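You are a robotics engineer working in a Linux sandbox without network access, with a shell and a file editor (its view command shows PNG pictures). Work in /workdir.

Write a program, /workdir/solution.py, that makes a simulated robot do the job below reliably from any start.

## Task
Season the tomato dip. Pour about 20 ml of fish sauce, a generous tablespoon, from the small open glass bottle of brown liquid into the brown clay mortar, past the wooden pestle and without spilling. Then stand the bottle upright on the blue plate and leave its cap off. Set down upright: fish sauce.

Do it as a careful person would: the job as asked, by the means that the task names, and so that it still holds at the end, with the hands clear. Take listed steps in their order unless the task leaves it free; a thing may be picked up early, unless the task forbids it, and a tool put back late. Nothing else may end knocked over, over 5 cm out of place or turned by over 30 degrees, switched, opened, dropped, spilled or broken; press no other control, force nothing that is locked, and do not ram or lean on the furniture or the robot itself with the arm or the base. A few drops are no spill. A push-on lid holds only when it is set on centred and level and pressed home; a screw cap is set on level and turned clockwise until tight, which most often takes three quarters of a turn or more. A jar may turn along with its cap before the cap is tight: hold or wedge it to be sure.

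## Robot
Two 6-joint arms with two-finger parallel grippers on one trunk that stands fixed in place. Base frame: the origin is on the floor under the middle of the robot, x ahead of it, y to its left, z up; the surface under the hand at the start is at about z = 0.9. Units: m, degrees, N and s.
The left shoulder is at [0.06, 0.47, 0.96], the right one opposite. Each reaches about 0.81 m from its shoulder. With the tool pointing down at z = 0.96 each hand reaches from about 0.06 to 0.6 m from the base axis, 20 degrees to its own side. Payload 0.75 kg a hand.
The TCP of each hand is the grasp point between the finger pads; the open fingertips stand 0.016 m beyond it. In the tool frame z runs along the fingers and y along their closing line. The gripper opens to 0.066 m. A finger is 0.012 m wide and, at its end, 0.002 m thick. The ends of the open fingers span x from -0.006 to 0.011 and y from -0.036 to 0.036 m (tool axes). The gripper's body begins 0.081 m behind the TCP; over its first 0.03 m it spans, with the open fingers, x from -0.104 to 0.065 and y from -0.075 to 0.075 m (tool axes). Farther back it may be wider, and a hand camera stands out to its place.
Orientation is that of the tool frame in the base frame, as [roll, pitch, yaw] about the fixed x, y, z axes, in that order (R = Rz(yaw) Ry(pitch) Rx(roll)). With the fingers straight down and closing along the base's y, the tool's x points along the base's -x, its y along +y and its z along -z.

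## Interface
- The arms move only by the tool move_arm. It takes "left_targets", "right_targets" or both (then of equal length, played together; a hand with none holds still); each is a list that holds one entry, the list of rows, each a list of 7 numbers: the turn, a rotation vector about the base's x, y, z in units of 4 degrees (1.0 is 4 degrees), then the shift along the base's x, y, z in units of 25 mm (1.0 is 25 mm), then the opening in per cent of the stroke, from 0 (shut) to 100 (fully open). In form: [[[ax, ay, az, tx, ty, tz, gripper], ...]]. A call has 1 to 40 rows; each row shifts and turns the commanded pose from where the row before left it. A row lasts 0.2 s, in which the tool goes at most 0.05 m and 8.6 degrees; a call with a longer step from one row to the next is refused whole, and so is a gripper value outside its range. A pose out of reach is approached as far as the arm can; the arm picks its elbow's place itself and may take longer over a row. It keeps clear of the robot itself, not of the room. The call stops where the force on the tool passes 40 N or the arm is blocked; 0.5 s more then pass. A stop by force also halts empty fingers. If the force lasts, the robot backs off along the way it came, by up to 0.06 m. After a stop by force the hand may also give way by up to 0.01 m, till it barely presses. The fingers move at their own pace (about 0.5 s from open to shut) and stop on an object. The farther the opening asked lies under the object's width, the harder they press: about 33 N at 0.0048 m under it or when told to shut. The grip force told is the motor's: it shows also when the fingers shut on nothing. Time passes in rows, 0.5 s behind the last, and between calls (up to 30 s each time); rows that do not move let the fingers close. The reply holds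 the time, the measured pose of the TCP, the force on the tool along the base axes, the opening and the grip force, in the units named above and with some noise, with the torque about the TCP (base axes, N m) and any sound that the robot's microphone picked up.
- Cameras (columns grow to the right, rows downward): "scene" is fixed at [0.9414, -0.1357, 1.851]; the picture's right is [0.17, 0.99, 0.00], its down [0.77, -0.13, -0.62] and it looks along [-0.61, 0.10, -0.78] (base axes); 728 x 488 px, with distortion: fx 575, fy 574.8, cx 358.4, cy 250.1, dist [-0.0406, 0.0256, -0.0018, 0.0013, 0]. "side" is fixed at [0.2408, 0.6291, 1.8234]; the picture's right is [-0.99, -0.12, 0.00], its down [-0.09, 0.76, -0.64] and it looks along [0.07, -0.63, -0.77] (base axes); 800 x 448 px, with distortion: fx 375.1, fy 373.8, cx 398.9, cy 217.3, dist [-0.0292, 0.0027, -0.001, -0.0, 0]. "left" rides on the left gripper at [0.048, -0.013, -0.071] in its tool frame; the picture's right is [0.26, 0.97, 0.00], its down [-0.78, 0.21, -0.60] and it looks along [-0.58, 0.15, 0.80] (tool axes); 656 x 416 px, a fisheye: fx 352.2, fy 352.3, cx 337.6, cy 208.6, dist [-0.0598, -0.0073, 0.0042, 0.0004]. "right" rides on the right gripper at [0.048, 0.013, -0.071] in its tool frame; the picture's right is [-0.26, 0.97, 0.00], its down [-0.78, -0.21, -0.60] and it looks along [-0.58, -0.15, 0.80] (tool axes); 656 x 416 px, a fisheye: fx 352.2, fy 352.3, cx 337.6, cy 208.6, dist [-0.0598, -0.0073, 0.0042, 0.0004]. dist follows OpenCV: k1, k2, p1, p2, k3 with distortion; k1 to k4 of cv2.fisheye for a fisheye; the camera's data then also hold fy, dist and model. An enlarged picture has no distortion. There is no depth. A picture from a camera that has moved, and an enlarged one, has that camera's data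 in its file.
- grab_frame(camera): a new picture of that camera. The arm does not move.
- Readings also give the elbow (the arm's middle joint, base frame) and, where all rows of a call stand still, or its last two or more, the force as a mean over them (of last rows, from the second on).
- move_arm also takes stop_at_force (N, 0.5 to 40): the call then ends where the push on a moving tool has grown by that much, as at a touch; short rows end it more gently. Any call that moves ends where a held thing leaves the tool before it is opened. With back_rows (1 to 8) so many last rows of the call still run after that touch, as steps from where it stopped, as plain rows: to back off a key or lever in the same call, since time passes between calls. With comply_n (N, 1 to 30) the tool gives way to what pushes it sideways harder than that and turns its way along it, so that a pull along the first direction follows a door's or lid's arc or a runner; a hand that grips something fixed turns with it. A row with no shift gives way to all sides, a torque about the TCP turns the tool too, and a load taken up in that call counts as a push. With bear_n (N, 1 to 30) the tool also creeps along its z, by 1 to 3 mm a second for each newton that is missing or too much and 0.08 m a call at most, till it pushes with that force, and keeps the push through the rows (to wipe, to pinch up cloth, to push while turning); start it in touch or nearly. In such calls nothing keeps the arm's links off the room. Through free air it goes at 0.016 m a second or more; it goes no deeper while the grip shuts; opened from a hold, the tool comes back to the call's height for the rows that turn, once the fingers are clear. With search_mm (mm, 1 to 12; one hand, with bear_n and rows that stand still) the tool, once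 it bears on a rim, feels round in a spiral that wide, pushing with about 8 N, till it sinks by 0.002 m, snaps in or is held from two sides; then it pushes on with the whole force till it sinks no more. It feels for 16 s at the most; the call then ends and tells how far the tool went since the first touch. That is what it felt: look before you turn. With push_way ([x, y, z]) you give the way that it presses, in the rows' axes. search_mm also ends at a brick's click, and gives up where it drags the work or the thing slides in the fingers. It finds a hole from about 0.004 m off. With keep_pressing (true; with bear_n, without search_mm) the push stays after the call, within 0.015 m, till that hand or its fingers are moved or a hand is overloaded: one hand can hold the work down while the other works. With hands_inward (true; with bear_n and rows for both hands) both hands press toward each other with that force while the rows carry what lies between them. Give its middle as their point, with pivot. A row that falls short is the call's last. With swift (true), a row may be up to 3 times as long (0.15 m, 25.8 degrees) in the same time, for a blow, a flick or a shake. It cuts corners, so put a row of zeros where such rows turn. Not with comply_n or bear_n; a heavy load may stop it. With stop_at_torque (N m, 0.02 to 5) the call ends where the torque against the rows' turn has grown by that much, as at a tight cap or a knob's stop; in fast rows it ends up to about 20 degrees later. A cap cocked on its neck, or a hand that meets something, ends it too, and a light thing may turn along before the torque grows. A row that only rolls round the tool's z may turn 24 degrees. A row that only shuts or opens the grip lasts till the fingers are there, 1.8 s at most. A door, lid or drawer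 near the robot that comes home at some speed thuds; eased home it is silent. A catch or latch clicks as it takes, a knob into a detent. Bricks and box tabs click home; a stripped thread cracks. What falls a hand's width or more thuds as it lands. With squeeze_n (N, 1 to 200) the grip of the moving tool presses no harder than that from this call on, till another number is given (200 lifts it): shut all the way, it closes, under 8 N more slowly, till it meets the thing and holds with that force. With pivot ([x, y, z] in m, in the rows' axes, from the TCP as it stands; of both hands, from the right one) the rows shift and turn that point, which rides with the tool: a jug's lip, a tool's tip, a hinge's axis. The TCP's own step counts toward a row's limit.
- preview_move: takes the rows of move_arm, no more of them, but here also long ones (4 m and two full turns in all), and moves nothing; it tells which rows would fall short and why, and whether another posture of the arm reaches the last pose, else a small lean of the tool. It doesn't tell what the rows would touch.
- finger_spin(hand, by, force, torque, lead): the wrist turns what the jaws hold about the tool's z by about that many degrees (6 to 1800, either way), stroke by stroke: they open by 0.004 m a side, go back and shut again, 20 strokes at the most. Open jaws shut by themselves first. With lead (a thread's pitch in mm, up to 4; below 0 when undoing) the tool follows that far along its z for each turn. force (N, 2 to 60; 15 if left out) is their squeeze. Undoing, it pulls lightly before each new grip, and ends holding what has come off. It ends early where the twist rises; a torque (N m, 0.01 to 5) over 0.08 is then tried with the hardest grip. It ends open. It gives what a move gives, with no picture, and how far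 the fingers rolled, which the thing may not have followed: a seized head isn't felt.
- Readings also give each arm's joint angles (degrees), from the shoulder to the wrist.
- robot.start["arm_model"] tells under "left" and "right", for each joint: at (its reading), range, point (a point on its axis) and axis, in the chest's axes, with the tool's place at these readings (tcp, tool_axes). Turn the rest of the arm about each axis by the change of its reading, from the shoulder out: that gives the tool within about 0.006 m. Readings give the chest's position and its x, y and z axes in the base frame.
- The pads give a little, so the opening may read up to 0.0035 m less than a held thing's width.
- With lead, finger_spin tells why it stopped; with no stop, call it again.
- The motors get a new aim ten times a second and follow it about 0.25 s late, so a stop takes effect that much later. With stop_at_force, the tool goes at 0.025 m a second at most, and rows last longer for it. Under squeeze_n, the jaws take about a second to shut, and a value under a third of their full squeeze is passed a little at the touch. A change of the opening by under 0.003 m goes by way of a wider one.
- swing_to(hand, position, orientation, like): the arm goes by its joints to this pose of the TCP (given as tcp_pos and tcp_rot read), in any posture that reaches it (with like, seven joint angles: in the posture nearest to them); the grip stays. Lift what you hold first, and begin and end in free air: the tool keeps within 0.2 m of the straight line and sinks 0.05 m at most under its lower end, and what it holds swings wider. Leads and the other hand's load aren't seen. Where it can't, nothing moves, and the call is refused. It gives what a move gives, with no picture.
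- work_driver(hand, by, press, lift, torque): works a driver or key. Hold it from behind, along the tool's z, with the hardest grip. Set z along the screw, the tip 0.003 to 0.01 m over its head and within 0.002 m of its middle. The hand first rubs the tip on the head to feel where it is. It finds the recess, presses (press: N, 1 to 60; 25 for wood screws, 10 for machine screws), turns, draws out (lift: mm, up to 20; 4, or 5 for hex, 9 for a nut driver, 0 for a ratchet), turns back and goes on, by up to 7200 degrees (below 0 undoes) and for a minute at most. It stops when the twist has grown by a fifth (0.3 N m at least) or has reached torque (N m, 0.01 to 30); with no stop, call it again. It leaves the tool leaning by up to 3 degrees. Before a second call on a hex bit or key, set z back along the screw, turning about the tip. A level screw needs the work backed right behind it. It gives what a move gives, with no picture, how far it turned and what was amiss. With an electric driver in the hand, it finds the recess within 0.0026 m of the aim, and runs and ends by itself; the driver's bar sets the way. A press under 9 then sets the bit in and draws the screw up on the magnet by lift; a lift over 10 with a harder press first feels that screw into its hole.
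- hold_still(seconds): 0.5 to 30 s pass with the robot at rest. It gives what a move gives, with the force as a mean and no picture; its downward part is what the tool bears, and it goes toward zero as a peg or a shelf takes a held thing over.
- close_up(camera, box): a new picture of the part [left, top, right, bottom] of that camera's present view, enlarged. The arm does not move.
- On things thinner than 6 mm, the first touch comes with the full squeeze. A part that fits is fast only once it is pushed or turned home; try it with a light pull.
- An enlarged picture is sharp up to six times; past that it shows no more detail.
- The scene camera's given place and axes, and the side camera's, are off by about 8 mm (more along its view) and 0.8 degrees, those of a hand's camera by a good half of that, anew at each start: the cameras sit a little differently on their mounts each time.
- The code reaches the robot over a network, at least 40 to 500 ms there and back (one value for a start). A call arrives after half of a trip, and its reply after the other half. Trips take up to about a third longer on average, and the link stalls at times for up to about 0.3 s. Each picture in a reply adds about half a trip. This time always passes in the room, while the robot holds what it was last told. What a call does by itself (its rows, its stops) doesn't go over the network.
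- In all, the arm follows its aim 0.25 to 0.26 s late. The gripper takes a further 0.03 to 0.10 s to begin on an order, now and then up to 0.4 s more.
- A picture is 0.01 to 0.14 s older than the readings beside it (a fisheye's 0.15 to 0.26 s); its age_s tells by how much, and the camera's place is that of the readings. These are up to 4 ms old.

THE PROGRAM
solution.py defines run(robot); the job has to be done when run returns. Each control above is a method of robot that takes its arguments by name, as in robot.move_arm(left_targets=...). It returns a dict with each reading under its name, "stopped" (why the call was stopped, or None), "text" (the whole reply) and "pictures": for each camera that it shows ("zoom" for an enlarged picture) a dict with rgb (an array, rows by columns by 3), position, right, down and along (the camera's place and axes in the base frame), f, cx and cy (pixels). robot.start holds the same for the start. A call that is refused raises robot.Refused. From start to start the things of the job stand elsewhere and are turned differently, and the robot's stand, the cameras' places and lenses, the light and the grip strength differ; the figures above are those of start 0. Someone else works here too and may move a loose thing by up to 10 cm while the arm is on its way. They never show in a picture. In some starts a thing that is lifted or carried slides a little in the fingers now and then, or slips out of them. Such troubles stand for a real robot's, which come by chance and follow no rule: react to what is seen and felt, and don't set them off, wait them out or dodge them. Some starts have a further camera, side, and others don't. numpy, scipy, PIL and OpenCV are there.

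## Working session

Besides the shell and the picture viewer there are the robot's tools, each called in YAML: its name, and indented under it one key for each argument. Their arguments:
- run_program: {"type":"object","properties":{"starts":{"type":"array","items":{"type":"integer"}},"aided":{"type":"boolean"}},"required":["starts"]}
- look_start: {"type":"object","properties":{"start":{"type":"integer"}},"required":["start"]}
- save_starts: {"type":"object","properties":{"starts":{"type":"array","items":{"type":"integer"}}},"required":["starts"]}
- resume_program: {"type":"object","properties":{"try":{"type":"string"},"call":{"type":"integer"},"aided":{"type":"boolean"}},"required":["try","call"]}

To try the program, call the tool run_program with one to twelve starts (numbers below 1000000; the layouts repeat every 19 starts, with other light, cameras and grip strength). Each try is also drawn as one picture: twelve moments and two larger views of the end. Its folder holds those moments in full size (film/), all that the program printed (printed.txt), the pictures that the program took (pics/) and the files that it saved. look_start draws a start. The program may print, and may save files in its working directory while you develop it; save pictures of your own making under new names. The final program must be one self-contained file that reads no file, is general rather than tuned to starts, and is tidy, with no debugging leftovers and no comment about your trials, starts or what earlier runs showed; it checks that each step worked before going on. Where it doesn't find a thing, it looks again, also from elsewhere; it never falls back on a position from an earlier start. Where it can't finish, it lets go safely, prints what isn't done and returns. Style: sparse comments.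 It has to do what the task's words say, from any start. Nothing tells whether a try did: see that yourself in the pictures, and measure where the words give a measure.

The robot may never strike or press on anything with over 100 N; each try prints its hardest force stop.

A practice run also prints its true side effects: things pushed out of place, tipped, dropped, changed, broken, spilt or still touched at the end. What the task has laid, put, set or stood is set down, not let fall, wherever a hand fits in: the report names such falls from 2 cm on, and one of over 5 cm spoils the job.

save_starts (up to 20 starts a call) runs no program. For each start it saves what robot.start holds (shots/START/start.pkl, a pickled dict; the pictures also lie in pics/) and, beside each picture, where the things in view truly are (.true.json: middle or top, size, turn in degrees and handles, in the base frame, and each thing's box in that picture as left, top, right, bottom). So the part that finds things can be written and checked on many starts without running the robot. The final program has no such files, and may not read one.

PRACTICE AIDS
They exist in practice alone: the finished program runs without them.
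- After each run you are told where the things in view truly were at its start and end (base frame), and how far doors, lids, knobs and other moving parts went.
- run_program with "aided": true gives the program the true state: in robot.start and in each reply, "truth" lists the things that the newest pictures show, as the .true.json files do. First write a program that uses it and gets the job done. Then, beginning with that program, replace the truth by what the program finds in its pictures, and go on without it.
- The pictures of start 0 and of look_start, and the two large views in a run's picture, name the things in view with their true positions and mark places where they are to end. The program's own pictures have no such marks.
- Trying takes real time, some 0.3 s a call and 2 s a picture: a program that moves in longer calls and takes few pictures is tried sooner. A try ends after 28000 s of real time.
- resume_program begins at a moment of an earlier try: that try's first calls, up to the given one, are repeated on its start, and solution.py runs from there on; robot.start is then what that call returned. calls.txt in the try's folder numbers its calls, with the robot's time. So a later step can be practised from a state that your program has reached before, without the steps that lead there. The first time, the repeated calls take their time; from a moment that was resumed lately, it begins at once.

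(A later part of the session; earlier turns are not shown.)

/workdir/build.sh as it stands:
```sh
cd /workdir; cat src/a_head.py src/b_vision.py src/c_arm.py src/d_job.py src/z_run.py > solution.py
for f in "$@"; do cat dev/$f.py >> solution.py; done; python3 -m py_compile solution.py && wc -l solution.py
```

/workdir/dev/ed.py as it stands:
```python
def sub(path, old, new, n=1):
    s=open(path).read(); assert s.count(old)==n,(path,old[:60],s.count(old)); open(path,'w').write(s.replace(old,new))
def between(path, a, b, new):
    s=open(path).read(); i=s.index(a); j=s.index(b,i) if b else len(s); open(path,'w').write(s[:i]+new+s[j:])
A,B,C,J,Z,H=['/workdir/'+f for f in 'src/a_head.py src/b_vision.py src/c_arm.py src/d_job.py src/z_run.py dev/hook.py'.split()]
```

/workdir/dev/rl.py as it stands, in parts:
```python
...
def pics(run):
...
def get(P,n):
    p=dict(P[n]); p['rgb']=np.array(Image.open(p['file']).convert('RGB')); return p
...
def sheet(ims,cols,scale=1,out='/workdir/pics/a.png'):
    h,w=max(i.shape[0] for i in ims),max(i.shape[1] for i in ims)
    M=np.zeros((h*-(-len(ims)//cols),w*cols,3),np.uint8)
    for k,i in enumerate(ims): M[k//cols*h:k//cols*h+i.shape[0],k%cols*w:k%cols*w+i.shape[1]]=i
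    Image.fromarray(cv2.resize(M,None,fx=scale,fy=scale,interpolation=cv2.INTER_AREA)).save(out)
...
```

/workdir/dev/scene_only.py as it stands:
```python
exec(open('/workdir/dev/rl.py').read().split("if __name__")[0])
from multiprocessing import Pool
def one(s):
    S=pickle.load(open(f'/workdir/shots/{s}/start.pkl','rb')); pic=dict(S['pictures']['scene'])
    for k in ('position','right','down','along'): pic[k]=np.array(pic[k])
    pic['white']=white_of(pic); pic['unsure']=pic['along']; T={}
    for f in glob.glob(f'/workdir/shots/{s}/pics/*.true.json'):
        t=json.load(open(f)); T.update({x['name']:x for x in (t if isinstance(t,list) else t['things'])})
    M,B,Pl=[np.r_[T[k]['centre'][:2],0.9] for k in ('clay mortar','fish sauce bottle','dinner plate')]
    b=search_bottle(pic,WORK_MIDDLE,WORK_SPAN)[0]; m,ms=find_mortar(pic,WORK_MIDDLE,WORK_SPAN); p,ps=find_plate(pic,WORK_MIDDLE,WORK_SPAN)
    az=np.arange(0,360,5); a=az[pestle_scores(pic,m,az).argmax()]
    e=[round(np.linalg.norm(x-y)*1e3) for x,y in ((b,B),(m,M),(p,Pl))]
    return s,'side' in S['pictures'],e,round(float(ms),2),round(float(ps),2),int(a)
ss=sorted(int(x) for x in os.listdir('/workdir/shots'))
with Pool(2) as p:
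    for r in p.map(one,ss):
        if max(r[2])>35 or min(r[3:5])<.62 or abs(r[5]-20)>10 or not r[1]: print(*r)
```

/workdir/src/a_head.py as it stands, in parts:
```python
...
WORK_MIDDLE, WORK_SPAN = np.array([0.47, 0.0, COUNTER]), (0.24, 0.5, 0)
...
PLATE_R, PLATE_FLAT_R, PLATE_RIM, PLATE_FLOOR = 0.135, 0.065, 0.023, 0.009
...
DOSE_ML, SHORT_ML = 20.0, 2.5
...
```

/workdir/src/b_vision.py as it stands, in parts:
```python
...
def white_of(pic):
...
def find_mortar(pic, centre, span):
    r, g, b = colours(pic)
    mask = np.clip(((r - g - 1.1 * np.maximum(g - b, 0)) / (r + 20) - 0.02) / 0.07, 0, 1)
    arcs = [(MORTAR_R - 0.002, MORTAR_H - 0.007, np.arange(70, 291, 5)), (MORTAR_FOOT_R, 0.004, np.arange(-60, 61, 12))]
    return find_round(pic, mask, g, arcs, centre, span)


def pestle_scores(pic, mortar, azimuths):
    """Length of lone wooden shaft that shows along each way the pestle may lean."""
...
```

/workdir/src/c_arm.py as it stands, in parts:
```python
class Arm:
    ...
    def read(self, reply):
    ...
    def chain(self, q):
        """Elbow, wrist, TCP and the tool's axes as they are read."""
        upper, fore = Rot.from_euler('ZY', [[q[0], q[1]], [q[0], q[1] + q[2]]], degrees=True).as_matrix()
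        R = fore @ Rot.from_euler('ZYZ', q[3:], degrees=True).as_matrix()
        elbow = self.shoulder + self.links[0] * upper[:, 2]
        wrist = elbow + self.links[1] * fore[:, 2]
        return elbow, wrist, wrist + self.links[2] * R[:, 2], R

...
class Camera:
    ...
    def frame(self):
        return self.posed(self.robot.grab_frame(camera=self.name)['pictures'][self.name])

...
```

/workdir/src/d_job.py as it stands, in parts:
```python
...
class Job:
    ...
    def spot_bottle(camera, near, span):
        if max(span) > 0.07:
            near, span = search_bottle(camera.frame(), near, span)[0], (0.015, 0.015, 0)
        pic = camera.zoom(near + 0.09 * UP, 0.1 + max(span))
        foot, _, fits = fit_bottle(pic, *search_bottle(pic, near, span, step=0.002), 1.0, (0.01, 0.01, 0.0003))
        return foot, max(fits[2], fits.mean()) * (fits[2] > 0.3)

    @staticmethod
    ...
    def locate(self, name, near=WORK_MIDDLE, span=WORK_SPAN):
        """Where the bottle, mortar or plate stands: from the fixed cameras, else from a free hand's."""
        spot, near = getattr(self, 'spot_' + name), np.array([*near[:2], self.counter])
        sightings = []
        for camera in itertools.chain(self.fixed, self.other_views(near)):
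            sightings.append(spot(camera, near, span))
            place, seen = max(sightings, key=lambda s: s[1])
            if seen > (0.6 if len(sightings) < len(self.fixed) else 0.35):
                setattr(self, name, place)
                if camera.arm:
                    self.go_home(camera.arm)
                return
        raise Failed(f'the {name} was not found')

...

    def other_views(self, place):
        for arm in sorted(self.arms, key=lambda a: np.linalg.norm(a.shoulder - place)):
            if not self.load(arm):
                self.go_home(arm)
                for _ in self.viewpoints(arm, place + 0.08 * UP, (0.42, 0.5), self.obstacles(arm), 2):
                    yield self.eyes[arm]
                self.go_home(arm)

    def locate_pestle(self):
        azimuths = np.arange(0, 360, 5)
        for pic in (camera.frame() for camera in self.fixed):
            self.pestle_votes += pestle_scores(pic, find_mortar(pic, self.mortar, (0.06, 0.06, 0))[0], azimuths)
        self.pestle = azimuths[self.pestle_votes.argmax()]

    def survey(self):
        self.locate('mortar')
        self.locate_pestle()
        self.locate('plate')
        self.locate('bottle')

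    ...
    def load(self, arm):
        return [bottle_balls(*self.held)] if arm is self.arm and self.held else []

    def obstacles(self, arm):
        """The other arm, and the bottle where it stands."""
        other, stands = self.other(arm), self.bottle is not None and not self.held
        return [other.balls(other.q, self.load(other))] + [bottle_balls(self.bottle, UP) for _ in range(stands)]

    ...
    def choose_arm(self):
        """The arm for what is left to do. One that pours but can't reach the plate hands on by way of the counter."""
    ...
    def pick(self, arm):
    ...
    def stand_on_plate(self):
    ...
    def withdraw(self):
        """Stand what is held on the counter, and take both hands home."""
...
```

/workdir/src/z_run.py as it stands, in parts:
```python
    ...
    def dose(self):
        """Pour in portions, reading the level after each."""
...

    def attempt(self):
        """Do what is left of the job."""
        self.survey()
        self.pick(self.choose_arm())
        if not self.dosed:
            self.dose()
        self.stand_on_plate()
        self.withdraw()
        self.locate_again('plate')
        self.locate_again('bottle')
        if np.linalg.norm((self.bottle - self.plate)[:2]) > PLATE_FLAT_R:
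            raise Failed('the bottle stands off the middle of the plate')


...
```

save_starts:
  starts: [160,161,162,163,164,165,166,167,168,169,170,171,172,173,174,175,176,177,178,179]

```text
shots/160: start.pkl, pics/000_scene.true.json, pics/000_right.true.json, pics/000_left.true.json, pics/000_side.true.json
shots/161: start.pkl, pics/000_scene.true.json, pics/000_right.true.json, pics/000_left.true.json, pics/000_side.true.json
shots/162: start.pkl, pics/000_scene.true.json, pics/000_right.true.json, pics/000_left.true.json, pics/000_side.true.json
shots/163: start.pkl, pics/000_scene.true.json, pics/000_right.true.json, pics/000_left.true.json, pics/000_side.true.json
shots/164: start.pkl, pics/000_scene.true.json, pics/000_right.true.json, pics/000_left.true.json, pics/000_side.true.json
shots/165: start.pkl, pics/000_scene.true.json, pics/000_right.true.json, pics/000_left.true.json, pics/000_side.true.json
shots/166: start.pkl, pics/000_scene.true.json, pics/000_right.true.json, pics/000_left.true.json, pics/000_side.true.json
shots/167: start.pkl, pics/000_scene.true.json, pics/000_right.true.json, pics/000_left.true.json, pics/000_side.true.json
shots/168: start.pkl, pics/000_scene.true.json, pics/000_right.true.json, pics/000_left.true.json, pics/000_side.true.json
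shots/169: start.pkl, pics/000_scene.true.json, pics/000_right.true.json, pics/000_left.true.json, pics/000_side.true.json
shots/170: start.pkl, pics/000_scene.true.json, pics/000_right.true.json, pics/000_left.true.json, pics/000_side.true.json
shots/171: start.pkl, pics/000_scene.true.json, pics/000_right.true.json, pics/000_left.true.json, pics/000_side.true.json
shots/172: start.pkl, pics/000_scene.true.json, pics/000_right.true.json, pics/000_left.true.json, pics/000_side.true.json
shots/173: start.pkl, pics/000_scene.true.json, pics/000_right.true.json, pics/000_left.true.json, pics/000_side.true.json
shots/174: start.pkl, pics/000_scene.true.json, pics/000_right.true.json, pics/000_left.true.json, pics/000_side.true.json
shots/175: start.pkl, pics/000_scene.true.json, pics/000_right.true.json, pics/000_left.true.json, pics/000_side.true.json
shots/176: start.pkl, pics/000_scene.true.json, pics/000_right.true.json, pics/000_left.true.json, pics/000_side.true.json
shots/177: start.pkl, pics/000_scene.true.json, pics/000_right.true.json, pics/000_left.true.json, pics/000_side.true.json
shots/178: start.pkl, pics/000_scene.true.json, pics/000_right.true.json, pics/000_left.true.json, pics/000_side.true.json
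shots/179: start.pkl, pics/000_scene.true.json, pics/000_right.true.json, pics/000_left.true.json, pics/000_side.true.json
```

```bash
cd /workdir && python3 dev/scene_only.py
```

```text
2 True [22, 21, 22] 0.87 0.84 330
6 True [55, 34, 39] 0.85 0.86 30
7 True [32, 31, 36] 0.84 0.75 25
10 True [6, 6, 9] 0.87 0.55 20
17 True [22, 36, 30] 0.87 0.73 325
19 True [9, 12, 10] 0.83 0.81 350
21 True [38, 44, 45] 0.81 0.66 5
28 True [1, 1, 3] 0.59 0.9 20
31 True [30, 39, 32] 0.71 0.73 0
32 True [13, 9, 15] 0.61 0.99 20
36 True [30, 31, 38] 0.87 0.96 30
37 True [30, 38, 27] 0.84 0.72 20
38 True [20, 27, 31] 0.46 0.7 20
141 True [8, 10, 6] 0.82 0.88 5
142 True [10, 11, 11] 0.83 0.72 5
143 True [31, 39, 33] 0.85 0.63 20
144 True [13, 10, 13] 0.84 0.95 5
145 True [35, 38, 39] 0.86 0.82 325
146 True [21, 30, 26] 0.8 0.77 0
151 True [9, 12, 11] 0.85 0.77 340
157 True [5, 3, 7] 0.87 0.74 320
161 True [6, 4, 10] 0.86 0.72 325
163 True [36, 45, 50] 0.87 0.73 30
168 True [9, 14, 19] 0.84 0.76 335
169 True [17, 20, 16] 0.85 0.79 335
171 True [5, 5, 11] 0.86 0.76 315
172 True [15, 17, 18] 0.84 0.99 5
179 True [254, 23, 33] 0.81 0.76 25
```

```bash
cd /workdir && cat > dev/both.py <<'E'
exec(open('/workdir/dev/rl.py').read().split("if __name__")[0])
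from multiprocessing import Pool
az=np.arange(0,360,5)
def one(s):
    S=pickle.load(open(f'/workdir/shots/{s}/start.pkl','rb')); sc=[]
    for cam in ('scene','side'):
        pic=dict(S['pictures'][cam])
        for k in ('position','right','down','along'): pic[k]=np.array(pic[k])
        pic['white']=white_of(pic); pic['unsure']=pic['along']
        m,ms=find_mortar(pic,WORK_MIDDLE,WORK_SPAN); sc.append(pestle_scores(pic,m,az))
    w=lambda x:int((az[x.argmax()]+180)%360-180)
    return s,w(sc[0]+sc[1]),w(sc[0]),w(sc[1])
ss=sorted(int(x) for x in os.listdir('/workdir/shots'))
with Pool(2) as p: R=np.array(p.map(one,ss))
print(np.unique(R[:,1],return_counts=True)); print(R[np.abs(R[:,1]-18)>8])
E
python3 dev/both.py
```

```text
(array([ 5, 10, 15, 20, 25, 35]), array([ 2,  5,  9, 44, 18,  1]))
[[ 31   5   0  20]
 [141   5   5  25]
 [160  35  20  40]]
```

```bash
cd /workdir && python3 - <<'E'
exec(open('/workdir/dev/ed.py').read())
sub(J,"itertools.chain(self.fixed, self.other_views(near)):","itertools.chain(self.fixed, self.other_views(near, 2)):")
sub(J,"def other_views(self, place):","def other_views(self, place, count):")
sub(J,"(0.42, 0.5), self.obstacles(arm), 2):","(0.42, 0.5), self.obstacles(arm), count):")
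sub(J,"""        azimuths = np.arange(0, 360, 5)
        for pic in (camera.frame() for camera in self.fixed):
""","""        \"\"\"Which way the pestle leans. One view alone leaves that in doubt.\"\"\"
        azimuths, more = np.arange(0, 360, 5), self.other_views(self.mortar, 1) if len(self.fixed) < 2 else []
        for pic in (camera.frame() for camera in itertools.chain(self.fixed, more)):
""")
E
cat > dev/noside.py <<'E'


_run4 = run
def run(robot):
    robot.start['pictures'].pop('side', None)
    _run4(robot)
E
sh build.sh hook noside
```

```text
1215 solution.py
```

run_program:
  starts: [179,171,38,161]
  aided: true

```text
start 179: the program ran to its end; ended at 325 s after 328 calls; force stops 0; side effects: none; picture: runs/033_start179/film.png
truly, at the start (base frame, m): fish sauce bottle middle [0.436, 0.123, 0.986], turned 170.0 degrees; clay mortar middle [0.47, -0.05, 0.981], turned -90.0 degrees; dinner plate middle [0.41, 0.32, 0.912], turned -90.0 degrees; kitchen scale tare button middle [0.584, 0.51, 0.919], slid to -0.0 (shut 0.0, open 0.002); tongs middle [0.686, 0.435, 0.915], turned 2.0 degrees
truly, at the end (base frame, m): fish sauce bottle middle [0.408, 0.319, 0.993], turned -155.0 degrees; clay mortar middle [0.47, -0.05, 0.981], turned -90.0 degrees; dinner plate middle [0.41, 0.32, 0.912], turned -90.0 degrees; kitchen scale tare button middle [0.584, 0.51, 0.919], slid to -0.0 (shut 0.0, open 0.002); tongs middle [0.686, 0.435, 0.915], turned 2.0 degrees; kitchen scale middle [0.67, 0.565, 0.909], turned -90.0 degrees
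truly, parts that move: kitchen scale tare button slides from 0 (shut) to 2 (open) mm: -0 at the start, -0 to -0 on the way, -0 at the end
Poured 17.9 ml; the bottle stands on the plate.
END 328 324.5 cpu 16.046155578

start 171: the program ran to its end; ended at 433 s after 359 calls; force stops 0; side effects: none; picture: runs/033_start171/film.png
truly, at the start (base frame, m): fish sauce bottle middle [0.37, -0.08, 0.986], turned -115.0 degrees; clay mortar middle [0.47, -0.25, 0.981], turned -90.0 degrees; dinner plate middle [0.382, 0.256, 0.912], turned -174.0 degrees; roasted shallot piece middle [0.423, -0.232, 0.953], turned -108.0 degrees; spring onion slice middle [0.436, -0.236, 0.948], turned -168.0 degrees; wooden pestle middle [0.529, -0.223, 1.058], turned -168.0 degrees; roasted shallot piece middle [0.435, -0.217, 0.951], turned 48.0 degrees; roasted shallot piece middle [0.448, -0.218, 0.944], turned 56.0 degrees; kitchen scale tare button middle [0.584, 0.31, 0.919], slid to -0.0 (shut 0.0, open 0.002); top drawer middle [0.497, -0.45, 0.779], slid to 0.0 (shut 0.0, open 0.475)
truly, at the end (base frame, m): fish sauce bottle middle [0.366, 0.225, 0.993], turned -83.0 degrees; clay mortar middle [0.47, -0.25, 0.981], turned -90.0 degrees; dinner plate middle [0.382, 0.256, 0.912], turned -174.0 degrees; roasted shallot piece middle [0.423, -0.233, 0.951], turned -104.0 degrees; spring onion slice middle [0.435, -0.238, 0.948], turned 176.0 degrees; wooden pestle middle [0.529, -0.223, 1.057], turned -168.0 degrees; roasted shallot piece middle [0.435, -0.218, 0.95], turned 46.0 degrees; roasted shallot piece middle [0.447, -0.218, 0.943], turned 53.0 degrees; kitchen scale tare button middle [0.584, 0.31, 0.919], slid to -0.0 (shut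 0.0, open 0.002); top drawer middle [0.497, -0.45, 0.779], slid to 0.0 (shut 0.0, open 0.475)
truly, parts that move: kitchen scale tare button slides from 0 (shut) to 2 (open) mm: -0 at the start, -0 to -0 on the way, -0 at the end; top drawer slides from 0 (shut) to 475 (open) mm: 0 at the start, 0 to 0 on the way, 0 at the end
Trouble: the bottle slid in the fingers.
Poured 19.9 ml; the bottle stands on the plate.
END 359 432.1 cpu 17.780561884

start 38: the program ran to its end; ended at 929 s after 600 calls; force stops 0; side effects: none; picture: runs/033_start38/film.png
truly, at the start (base frame, m): fish sauce bottle middle [0.37, -0.08, 0.986], turned -115.0 degrees; clay mortar middle [0.47, -0.25, 0.981], turned -90.0 degrees; dinner plate middle [0.382, 0.256, 0.912], turned -174.0 degrees; wooden pestle middle [0.529, -0.223, 1.058], turned -168.0 degrees; kitchen scale tare button middle [0.584, 0.31, 0.919], slid to -0.0 (shut 0.0, open 0.002); top drawer middle [0.497, -0.45, 0.779], slid to 0.0 (shut 0.0, open 0.475)
truly, at the end (base frame, m): fish sauce bottle middle [0.383, 0.255, 0.993], turned -91.0 degrees; clay mortar middle [0.47, -0.25, 0.981], turned -90.0 degrees; dinner plate middle [0.382, 0.256, 0.912], turned -174.0 degrees; wooden pestle middle [0.529, -0.223, 1.057], turned -168.0 degrees; kitchen scale tare button middle [0.584, 0.31, 0.919], slid to -0.0 (shut 0.0, open 0.002); top drawer middle [0.497, -0.45, 0.779], slid to 0.0 (shut 0.0, open 0.475)
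truly, parts that move: kitchen scale tare button slides from 0 (shut) to 2 (open) mm: -0 at the start, -0 to -0 on the way, -0 at the end; top drawer slides from 0 (shut) to 475 (open) mm: 0 at the start, 0 to 0 on the way, 0 at the end
Trouble: the bottle slid in the fingers.
Trouble: the right arm does not reach the plate.
Trouble: the bottle was not found.
Trouble: the bottle was not found.
Trouble: the bottle was not found.
Poured 19.1 ml; the bottle stands on the plate.
END 600 928.6 cpu 32.820202903

start 161: the program ran to its end; ended at 162 s after 158 calls; force stops 0; side effects: none; picture: runs/033_start161/film.png
truly, at the start (base frame, m): fish sauce bottle middle [0.43, -0.082, 0.986], turned -22.0 degrees; clay mortar middle [0.47, -0.25, 0.981], turned -90.0 degrees; dinner plate middle [0.358, 0.195, 0.912], turned 7.0 degrees; wooden pestle middle [0.529, -0.223, 1.058], turned -168.0 degrees; roasted shallot piece middle [0.435, -0.217, 0.951], turned 48.0 degrees; roasted shallot piece middle [0.448, -0.218, 0.944], turned 56.0 degrees; kitchen scale tare button middle [0.584, 0.31, 0.919], slid to -0.0 (shut 0.0, open 0.002); top drawer middle [0.497, -0.45, 0.779], slid to 0.0 (shut 0.0, open 0.475)
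truly, at the end (base frame, m): fish sauce bottle middle [0.358, 0.198, 0.993], turned 30.0 degrees; clay mortar middle [0.47, -0.25, 0.981], turned -90.0 degrees; dinner plate middle [0.358, 0.195, 0.912], turned 7.0 degrees; wooden pestle middle [0.529, -0.223, 1.057], turned -167.0 degrees; roasted shallot piece middle [0.435, -0.218, 0.951], turned 46.0 degrees; roasted shallot piece middle [0.448, -0.218, 0.943], turned 55.0 degrees; kitchen scale tare button middle [0.584, 0.31, 0.919], slid to -0.0 (shut 0.0, open 0.002)
truly, parts that move: kitchen scale tare button slides from 0 (shut) to 2 (open) mm: -0 at the start, -0 to -0 on the way, -0 at the end; top drawer slides from 0 (shut) to 475 (open) mm: 0 at the start, 0 to 0 on the way, 0 at the end
Poured 21.3 ml; the bottle stands on the plate.
END 158 162.0 cpu 8.822979889
```

```bash
cd /workdir && python3 dev/sm.py 033; grep -h locate_pestle runs/033*/trace.txt | awk '{printf "%s ", $NF}'; python3 dev/aim.py 033; sed -n '/does not reach/,$p' runs/033_start38/trace.txt | grep 'spot_bottle\|Trouble\|release\|None bottle\|close_in' | cut -c1-140 | head -60
```

```text
033_start38: right again#19 hold#40(96/1/0)! low-2 hold#72(69/0/0) =0.0 [6@85.4: 1.5 0.9 0.0 0.0 1.9 @86.2] est11.0 hold#124(74/0/2) =11.2 hold#129(79/0/5)! [8@87.3: 0.9 1.9 @87.3] est17.9 hold#164(82/0/7)! =16.4  «Trouble: the bottle slid in the fingers.»MOVED#169 low-1 right hold#228(67/1/0) =16.0 [3@86.1: 1.1 @86.1] est18.8 hold#259(75/-1/3) =17.3 [6@86.7: 1.4 @86.7] est21.1 hold#289(88/-1/9)! =19.1  «Trouble: the right arm does not reach the plate.»hold#301(90/-1/9)! low-2 left hold#356(88/-1/0)! low0 hold#394(69/1/1) low-3  «Trouble: the bottle was not found.»left  «Trouble: the bottle was not found.»left  «Trouble: the bottle was not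 found.»left low-9 
033_start161: right hold#32(70/0/0) =0.0 hold#47(74/-1/2) [8@85.2: 0.6 1.9 1.9 1.9 1.9 0.0 @86.0] est9.3 =12.6 [6@86.3: 0.6 1.3 1.9 @87.0] est17.3 =21.3 hold#139(77/-1/2) low-2 
033_start171: right hold#35(68/0/1) =0.0 [6@84.3: 1.3 0.7 0.0 1.4 0.9 0.0 1.9 @85.8] est10.8 hold#91(71/0/1) =10.2 hold#96(75/0/3) [5@85.6: 0.5 1.1 0.6 0.0 @86.1] est14.0 hold#127(80/-1/4)! =12.4  «Trouble: the bottle slid in the fingers.»low-1 right hold#184(91/-1/1)! low-1 hold#218(69/0/1) =12.0 [5@85.5: 0.5 1.7 0.7 0.0 @86.3] est17.1 =16.0 [4@85.7: 0.6 0.0 @85.7] est17.2 =16.4 [8@86.8: 1.9 @86.8] est19.8 hold#326(75/3/2) =19.9 low-6 
033_start179: left again#35 hold#59(68/0/0) =0.0 [10@86.1: 0.5 1.1 1.0 0.0 1.5 0.8 1.0 1.0 1.9 @86.5] est10.9 =6.7 [6@86.6: 1.2 0.8 0.0 1.3 1.5 0.9 1.1 @87.2] est15.2 =11.4 [5@87.2: 1.3 2.1 2.3 @87.2] est17.7 =15.0 [7@87.4: 0.9 0.8 1.6 @87.4] est19.2 =16.8 ~[7@87.8: 2.6 @87.8] est20.8 =17.9 low-5 
25 20 20 25 20 20 20 20 20 20 033_start161  [-6  2  2] r60 [-4  0 -1] r57
033_start171  [ 5  3 11] r59 [5 3 8] r59 [ 3  5 10] r62 [ 2  1 -4] r58 [5 4 3] r60
033_start179  [-6 -3  7] r56 [-6 -6 -7] r53 [-5 -6 -5] r53 [-5 -3  2] r56 [-3  0 -6] r58
033_start38  [ 4  9 13] r66 [ 2  8 -1] r64 [10  7  9] r63 [2 5 0] r62
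Trouble: the right arm does not reach the plate.
[316 475.3] release () -> None at [ 0.3682 -0.0835  0.9021]
[329 495.8] spot_bottle scene ([ 0.371  -0.0815  0.904 ] 0.6071) [0.4444 0.3889 0.6071]
[329 495.8] locate  -> None bottle [ 0.371  -0.0815  0.904 ] TRUE [0.373, -0.079, 0.986] tilt 0 z [0.9, 1.073]
[332 500.9] spot_bottle scene ([ 0.371  -0.0815  0.9039] 0.6071) [0.4444 0.3611 0.6071]
[332 500.9] locate  -> None bottle [ 0.371  -0.0815  0.9039] TRUE [0.373, -0.079, 0.986] tilt 0 z [0.9, 1.073]
[351 528.2] close_in ( left) -> True trim [-0.5906  0.1308  1.795 ]
[352 528.2] spot_bottle scene ([ 0.3726 -0.0786  0.8997] 0.6071) [0.25   0.3333 0.6071]
[369 560.1] release () -> None at [ 0.3595 -0.0819  0.8996]
[371 560.1] spot_bottle scene ([ 0.3603 -0.0846  0.8997] 0.5357) [0.4722 0.3611 0.5357]
[371 560.1] locate  -> None bottle [ 0.3603 -0.0846  0.8997] TRUE [0.373, -0.075, 0.986] tilt 0 z [0.9, 1.073]
[390 586.1] close_in ( left) -> True trim [-0.5621 -0.26    1.7031]
[391 586.1] spot_bottle scene ([ 0.3599 -0.0838  0.899 ] 0.5714) [0.3056 0.3611 0.5714]
[417 634.4] release () -> None at [0.3748 0.2641 0.9044]
[422 639.1] spot_bottle scene ([0.3712 0.2837 0.8989] 0.0000) [0.5556 0.4444 0.0714]
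[425 644.0] spot_bottle left ([0.3949 0.2647 0.899 ] 0.0000) [0.6944 0.6389 0.1071]
[428 649.6] spot_bottle left ([0.4027 0.2663 0.8989] 0.0000) [0.6389 0.6667 0.2143]
[432 656.6] spot_bottle right ([0.3836 0.2992 0.8989] 0.0000) [0.6111 0.5556 0.0714]
[435 662.4] spot_bottle right ([0.3876 0.3031 0.8989] 0.0000) [0.5833 0.5278 0.0357]
Trouble: the bottle was not found.
[447 680.3] spot_bottle scene ([0.3711 0.2837 0.8989] 0.0000) [0.5833 0.4444 0.0714]
[450 685.4] spot_bottle left ([0.6921 0.4498 0.8988] 0.0000) [0. 0. 0.]
[453 690.5] spot_bottle left ([0.3849 0.2761 0.8991] 0.5357) [0.     0.     0.5357]
[454 694.3] locate  -> None bottle [0.3849 0.2761 0.8991] TRUE [0.382, 0.274, 0.993] tilt 0 z [0.906, 1.079]
[457 697.2] spot_bottle scene ([0.371  0.2836 0.8989] 0.0000) [0.5    0.4444 0.0714]
[461 704.1] spot_bottle left ([0.3957 0.2663 0.899 ] 0.0000) [0.6944 0.6389 0.0714]
[464 709.8] spot_bottle left ([0.4007 0.2705 0.8989] 0.0000) [0.6667 0.6944 0.1429]
[468 716.9] spot_bottle right ([0.3868 0.301  0.8989] 0.0000) [0.5833 0.5833 0.1071]
[471 719.8] spot_bottle right ([0.3883 0.3005 0.8989] 0.0000) [0.5    0.5556 0.1786]
Trouble: the bottle was not found.
[483 737.5] spot_bottle scene ([0.3711 0.2837 0.8989] 0.0000) [0.5556 0.4722 0.0714]
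[486 742.6] spot_bottle left ([0.6715 0.4692 0.8988] 0.0000) [0. 0. 0.]
[489 747.7] spot_bottle left ([0.385  0.2761 0.8991] 0.5357) [0.     0.     0.5357]
[490 751.6] locate  -> None bottle [0.385  0.2761 0.8991] TRUE [0.382, 0.274, 0.993] tilt 0 z [0.906, 1.079]
[493 754.5] spot_bottle scene ([0.3711 0.2836 0.8989] 0.0000) [0.5278 0.4444 0.0714]
[497 761.3] spot_bottle left ([0.3952 0.2673 0.8989] 0.0000) [0.6944 0.6667 0.0714]
[500 766.9] spot_bottle left ([0.4007 0.2703 0.8989] 0.0000) [0.6667 0.6944 0.0714]
[504 774.0] spot_bottle right ([0.3877 0.3001 0.8989] 0.0000) [0.5278 0.6389 0.1071]
[507 777.0] spot_bottle right ([0.3883 0.3004 0.8989] 0.0000) [0.5278 0.5833 0.1786]
Trouble: the bottle was not found.
[519 794.7] spot_bottle scene ([0.3711 0.2837 0.8989] 0.0000) [0.5278 0.4722 0.0714]
[522 799.7] spot_bottle left ([0.6773 0.4784 0.8988] 0.0000) [0. 0. 0.]
[525 804.9] spot_bottle left ([0.385  0.2753 0.8991] 0.5357) [0.     0.     0.5357]
[526 808.7] locate  -> None bottle [0.385  0.2753 0.8991] TRUE [0.382, 0.274, 0.993] tilt 0 z [0.906, 1.079]
[529 811.6] spot_bottle scene ([0.3711 0.2836 0.8989] 0.0000) [0.6111 0.4444 0.0714]
[533 818.6] spot_bottle left ([0.3947 0.2671 0.899 ] 0.0000) [0.6944 0.6389 0.0714]
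[536 824.2] spot_bottle left ([0.4014 0.2686 0.8989] 0.0000) [0.6667 0.6944 0.1429]
[540 831.2] spot_bottle right ([0.3878 0.2989 0.8989] 0.0000) [0.6111 0.6111 0.1786]
[543 835.9] spot_bottle right ([0.38   0.2732 0.8993] 0.6429) [0.4444 0.3889 0.6429]
[544 841.2] locate  -> None bottle [0.38   0.2732 0.8993] TRUE [0.382, 0.274, 0.993] tilt 0 z [0.906, 1.079]
[564 872.6] close_in ( left) -> True trim [-0.6872 -0.0387  2.0934]
[565 872.6] spot_bottle scene ([0.3656 0.2738 0.9051] 0.5357) [0.     0.4444 0.5357]
[590 914.9] release () -> None at [0.3763 0.2458 0.9045]
[595 919.6] spot_bottle scene ([0.3789 0.2484 0.9051] 0.0000) [0.6389 0.4167 0.0714]
[599 924.8] spot_bottle left ([0.3909 0.2436 0.9054] 0.5000) [0.5556 0.3333 0.5   ]
[600 928.6] locate  -> None bottle [0.3909 0.2436 0.9054] TRUE [0.383, 0.255, 0.993] tilt 0 z [0.906, 1.079]
```

```bash
cd /workdir && python3 - <<'E'
exec(open('/workdir/dev/ed.py').read())
sub(J,"        return foot, max(fits[2], fits.mean()) * (fits[2] > 0.3)\n","        return foot, max(fits[2], fits[:2].min(), fits.mean() * (fits[2] > 0.3))\n")
between(Z,"    def attempt(self):",None,'''    def advance(self):
        """Look at how things stand and do what is left of the job. True if nothing was."""
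        self.withdraw()
        self.survey()
        if self.dosed and np.linalg.norm((self.bottle - self.plate)[:2]) < PLATE_FLAT_R:
            return True
        self.pick(self.choose_arm())
        if not self.dosed:
            self.dose()
        self.stand_on_plate()
        return False


def run(robot):
    job, troubles = Job(robot), (Failed, robot.Refused)
    for _ in range(12):
        try:
            if job.advance():
                print(f'Poured {job.poured:.1f} ml; the bottle stands on the plate.')
                return
        except troubles as trouble:
            print(f'Trouble: {trouble}.')
    try:
        job.withdraw()
    except troubles as trouble:
        print(f'Could not withdraw: {trouble}.')
    if not job.dosed:
        print(f'Not done: {job.poured:.0f} of {DOSE_ML:.0f} ml are poured.')
    print('Not done: the bottle is not seen standing on the plate.')
''')
E
cat > dev/movehook.py <<'E'


_OFF = {'bottle': [0.045, 0.065, 0], 'mortar': [-0.02, 0.07, 0], 'plate': [-0.05, -0.05, 0]}
_again = Job.locate_again
def _again2(self, name):
    _again(self, name)
    import inspect
    caller = inspect.stack()[1].function
    if name in _OFF and caller in ('pick', 'carry_to_mortar', 'stand_on_plate'):
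        off = np.array(_OFF.pop(name)) * [1, 1 if self.arm.hand == 'right' or name == 'mortar' else -1, 1]
        setattr(self, name, getattr(self, name) + off)
        print('FAKE', name, off)
Job.locate_again = _again2
E
sh build.sh hook movehook
```

```text
1220 solution.py
```

run_program:
  starts: [140,143,147]
  aided: true

```text
start 140: the program ran to its end; ended at 332 s after 308 calls; force stops 0; side effects: none; picture: runs/034_start140/film.png
truly, at the start (base frame, m): fish sauce bottle middle [0.48, 0.112, 0.986], turned 104.0 degrees; clay mortar middle [0.47, -0.05, 0.981], turned -90.0 degrees; dinner plate middle [0.41, 0.32, 0.912], turned -90.0 degrees; kitchen scale tare button middle [0.584, 0.51, 0.919], slid to -0.0 (shut 0.0, open 0.002)
truly, at the end (base frame, m): fish sauce bottle middle [0.415, 0.319, 0.993], turned 158.0 degrees; clay mortar middle [0.47, -0.05, 0.981], turned -90.0 degrees; dinner plate middle [0.41, 0.32, 0.912], turned -90.0 degrees; kitchen scale tare button middle [0.584, 0.51, 0.919], slid to -0.0 (shut 0.0, open 0.002); tongs middle [0.686, 0.435, 0.915], turned 2.0 degrees; kitchen scale middle [0.67, 0.565, 0.909], turned -90.0 degrees
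truly, parts that move: kitchen scale tare button slides from 0 (shut) to 2 (open) mm: -0 at the start, -0 to -0 on the way, -0 at the end
FAKE bottle [ 0.045 -0.065  0.   ]
Trouble: the bottle is out of reach.
FAKE mortar [-0.02  0.07  0.  ]
Trouble: the bottle slid in the fingers.
FAKE plate [-0.05  0.05  0.  ]
Poured 18.3 ml; the bottle stands on the plate.
END 308 329.5 cpu 18.183444015

start 143: the program ran to its end; ended at 192 s after 156 calls; force stops 0; side effects: none; picture: runs/034_start143/film.png
truly, at the start (base frame, m): fish sauce bottle middle [0.468, 0.118, 0.986], turned -58.0 degrees; clay mortar middle [0.47, -0.05, 0.981], turned -90.0 degrees; dinner plate middle [0.363, 0.332, 0.912], turned -9.0 degrees; kitchen scale tare button middle [0.584, 0.51, 0.919], slid to -0.0 (shut 0.0, open 0.002)
truly, at the end (base frame, m): fish sauce bottle middle [0.361, 0.329, 0.993], turned -28.0 degrees; clay mortar middle [0.47, -0.05, 0.981], turned -90.0 degrees; dinner plate middle [0.363, 0.332, 0.912], turned -9.0 degrees; kitchen scale tare button middle [0.584, 0.51, 0.919], slid to -0.0 (shut 0.0, open 0.002); tongs middle [0.686, 0.435, 0.915], turned 2.0 degrees; kitchen scale middle [0.67, 0.565, 0.909], turned -90.0 degrees
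truly, parts that move: kitchen scale tare button slides from 0 (shut) to 2 (open) mm: -0 at the start, -0 to -0 on the way, -0 at the end; top drawer slides from 0 (shut) to 475 (open) mm: 0 at the start, 0 to 0 on the way, 0 at the end
FAKE bottle [ 0.045 -0.065  0.   ]
Trouble: the bottle is out of reach.
FAKE mortar [-0.02  0.07  0.  ]
FAKE plate [-0.05  0.05  0.  ]
Poured 18.1 ml; the bottle stands on the plate.
END 156 187.3 cpu 10.743594388

start 147: the program ran to its end; ended at 253 s after 209 calls; force stops 0; side effects: none; picture: runs/034_start147/film.png
truly, at the start (base frame, m): fish sauce bottle middle [0.473, -0.122, 0.986], turned 100.0 degrees; clay mortar middle [0.47, -0.3, 0.981], turned -90.0 degrees; dinner plate middle [0.41, 0.07, 0.912], turned -90.0 degrees; spring onion slice middle [0.428, -0.32, 0.946], turned -126.0 degrees; spring onion slice middle [0.451, -0.32, 0.951], turned 153.0 degrees; spring onion slice middle [0.428, -0.298, 0.95], turned -135.0 degrees; spring onion slice middle [0.44, -0.313, 0.945], turned -137.0 degrees; roasted garlic clove middle [0.424, -0.299, 0.944], turned -108.0 degrees; roasted shallot piece middle [0.423, -0.282, 0.953], turned -108.0 degrees; roasted shallot piece middle [0.435, -0.303, 0.937], turned -31.0 degrees; spring onion slice middle [0.436, -0.286, 0.948], turned -168.0 degrees; wooden pestle middle [0.529, -0.273, 1.058], turned -168.0 degrees; kitchen scale tare button middle [0.584, 0.26, 0.919], slid to -0.0 (shut 0.0, open 0.002); top drawer middle [0.497, -0.5, 0.779], slid to 0.0 (shut 0.0, open 0.475)
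truly, at the end (base frame, m): fish sauce bottle middle [0.416, 0.07, 0.993], turned 130.0 degrees; clay mortar middle [0.47, -0.3, 0.981], turned -90.0 degrees; dinner plate middle [0.41, 0.07, 0.912], turned -90.0 degrees; spring onion slice middle [0.429, -0.321, 0.945], turned -129.0 degrees; spring onion slice middle [0.452, -0.321, 0.95], turned 151.0 degrees; roasted garlic clove middle [0.424, -0.299, 0.943], turned -111.0 degrees; roasted shallot piece middle [0.423, -0.282, 0.952], turned -105.0 degrees; spring onion slice middle [0.436, -0.287, 0.948], turned -176.0 degrees; wooden pestle middle [0.529, -0.273, 1.057], turned -168.0 degrees; top drawer middle [0.497, -0.5, 0.779], slid to 0.0 (shut 0.0, open 0.475); kitchen scale tare button middle [0.584, 0.26, 0.919], slid to -0.0 (shut 0.0, open 0.002)
truly, parts that move: kitchen scale tare button slides from 0 (shut) to 2 (open) mm: -0 at the start, -0 to -0 on the way, -0 at the end; top drawer slides from 0 (shut) to 475 (open) mm: 0 at the start, 0 to 0 on the way, 0 at the end
FAKE bottle [0.045 0.065 0.   ]
FAKE mortar [-0.02  0.07  0.  ]
FAKE plate [-0.05 -0.05  0.  ]
Poured 17.9 ml; the bottle stands on the plate.
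END 209 249.8 cpu 11.550434859
```

```bash
cd /workdir; python3 dev/sm.py 034; python3 dev/aim.py 034; grep -B1 -A8 'FAKE bottle' runs/034_start147/trace.txt | cut -c1-150; cat dev/mock5.py | head -50
```

```text
034_start140: left  «FAKE bottle [ 0.045 -0.065  0.   ]» «Trouble: the bottle is out of reach.»left again#25 hold#39(69/0/0)  «FAKE mortar [-0.02  0.07  0.  ]»MOVED#45 =0.0 hold#57(75/0/3) [6@83.9: 0.4 0.8 0.9 1.3 1.9 0.0 0.0 3.0 @85.7] est13.2 hold#105(78/-1/4) =11.6 [5@85.1: 0.8 0.0 1.8 1.4 @85.7] est17.9 hold#142(85/-1/7)! =15.8  «Trouble: the bottle slid in the fingers.»MOVED#148 low-1 left hold#196(70/0/0) =16.0 [6@86.1: 1.1 0.0 @86.1] est18.0 hold#238(74/-1/3) =16.4 [6@86.1: 1.3 @86.1] est18.8 =18.3  «FAKE plate [-0.05  0.05  0.  ]»MOVED#279 low-5 
034_start143: left  «FAKE bottle [ 0.045 -0.065  0.   ]» «Trouble: the bottle is out of reach.»left hold#50(66/1/0)  «FAKE mortar [-0.02  0.07  0.  ]»MOVED#55 =0.0 [8@85.7: 1.2 1.5 0.0 1.1 1.6 @86.1] est12.0 =18.1  «FAKE plate [-0.05  0.05  0.  ]»MOVED#123 low-4 
034_start147: right  «FAKE bottle [0.045 0.065 0.   ]»again#18 hold#40(70/-1/1)  «FAKE mortar [-0.02  0.07  0.  ]»MOVED#45 =0.0 [9@85.7: 1.9 1.9 0.0 1.0 0.0 @86.2] est9.8 =9.7 [6@86.5: 1.5 0.0 0.3 1.1 @86.9] est15.9 =16.8 [5@86.4: 0.9 @86.4] est18.9 =17.9  «FAKE plate [-0.05 -0.05  0.  ]»MOVED#182 hold#187(72/-1/0) low2 
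034_start140  [-5  2 -1] r59 [-4 -1 -2] r56 [0 4 5] r60 [-2  2 -3] r58
034_start143  [ 7 -6  0] r50
034_start147  [ 2  5 -3] r61 [-1  1  0] r58 [0 3 5] r59
[  9   8.9] locate  -> None bottle [ 0.475  -0.1224  0.9001] TRUE [0.473, -0.122, 0.986] tilt 0 z [0.9, 1.073]
FAKE bottle [0.045 0.065 0.   ]
[ 15  16.5] sight  -> ([ 0.4776 -0.1097  0.9074] [-0.0407  0.0086  0.9991]) [0.75   0.7778 0.5357] tcp [ 0.3962 -0.0688  1.0092] TRUE [0.473, -0.122, 
[ 16  16.5] spot_bottle scene ([ 0.4747 -0.1203  0.904 ] 0.6786) [0.5833 0.5278 0.6786]
[ 17  16.5] spot_bottle side ([ 0.4726 -0.1186  0.9039] 1.0000) [0.6111 0.3611 1.    ]
[ 18  16.5] find_mortar  -> ([ 0.472  -0.2875  0.9039] 0.7671209) 
[ 18  16.5] locate  -> None mortar [ 0.472  -0.2875  0.9039] TRUE [0.47, -0.3, 0.981] tilt 0 z [0.9, 1.062]
[ 18  16.5] close_in ( right) -> False trim [-0.2331  2.2839  0.6531]
[ 21  22.1] sight  -> ([ 0.4725 -0.1044  0.9042] [-0.0026 -0.0133  0.9999]) [0.7222 0.8889 0.75  ] tcp [ 0.3509 -0.0983  1.0137] TRUE [0.473, -0.122, 
[ 26  28.9] sight  -> ([ 0.4719 -0.1083  0.9048] [0.0091 0.0022 1.    ]) [0.8889 0.8889 0.6786] tcp [ 0.4149 -0.1012  0.9888] TRUE [0.473, -0.122, 0.9
__name__='x'; exec(open('/workdir/dev/mock.py').read())
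for i in (6,0,12):
    for dm in ((0,0),(.03,.03),(0,.05),(.06,0),(-.06,0),(0,-.1),(.05,-.07),(-.05,-.07)):
      s=''
      for mode in (0,1,2):
        j=job_of(i); j.pestle=15; j.mortar=j.mortar+[*dm,0]; j.bottle=j.bottle+[0,max(dm[1],0),0]
        try: a=j.choose_arm()
        except Failed: s+=' | none'; break
        m,pl=j.plan_pour(a); P=j.pour_poses(*pl); j.arm=a; j.held=j.in_hand(); a.swing(a.ik(*P[0])); free=j.other(a)
        postures=[a.ik(*p) for p in P][:1 if mode==1 else 4]; sweep=np.vstack([a.balls(q,j.load(a)) for q in postures]); target=a.p+a.R@(j.held[0]+.075*j.held[1])
        n=len(list(j.viewpoints(free,target,(.26,.32,.38) if mode<2 else (.26,.32,.38,.44),[sweep],4)))
        s+=f' | {a.hand[0]} m {m:.2f} az {pl[1]} sw {pl[-1]:.0f} {np.array(pl[:4])} views {n}' if not mode else f' {n}'
      print(i,dm,s)
```

```bash
cd /workdir && cat > dev/ringmove.py <<'E'
exec(open('/workdir/dev/rl.py').read().split("if __name__")[0])
import re
ims=[]
for d in sorted(sum([glob.glob(f'/workdir/runs/{a}_*') for a in sys.argv[1:]],[])):
    L=open(d+'/trace.txt').read().split('\n'); P=pics(d.split('/')[-1]); ns=[]; h0=None; pend=None
    for l in L:
        m=re.match(r'\[ *(\d+) +[\d.]+\] (\w+) ',l)
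        if not m: continue
        if m[2]=='stream': ns.append(int(m[1]))
        if m[2]=='trickle': pend=ns; ns=[]
        if m[2]=='measure_hold':
            h=float(re.search(r' h (\S+)',l)[1])
            if pend and h-h0>0.004:
                a,b=get(P,pend[0]),get(P,pend[-1]); print(d[-12:],pend[0],pend[-1],round(h0,3),round(h,3))
                ims+=[cv2.resize(x['rgb'],(240,200),interpolation=cv2.INTER_AREA) for x in (a,b)]
            pend=None; h0=h
sheet(ims[:24],8)
E
python3 dev/ringmove.py 030 034 033
```

```text
030_start200 59 98 0.069 0.078
030_start205 180 204 0.077 0.082
030_start208 158 191 0.078 0.086
030_start209 45 84 0.069 0.086
030_start209 239 260 0.083 0.09
033_start171 102 123 0.075 0.08
033_start171 301 322 0.069 0.075
/033_start38 93 120 0.069 0.074
/033_start38 249 255 0.067 0.075
/033_start38 270 285 0.075 0.088
034_start140 117 138 0.077 0.085
034_start140 216 234 0.07 0.074
```

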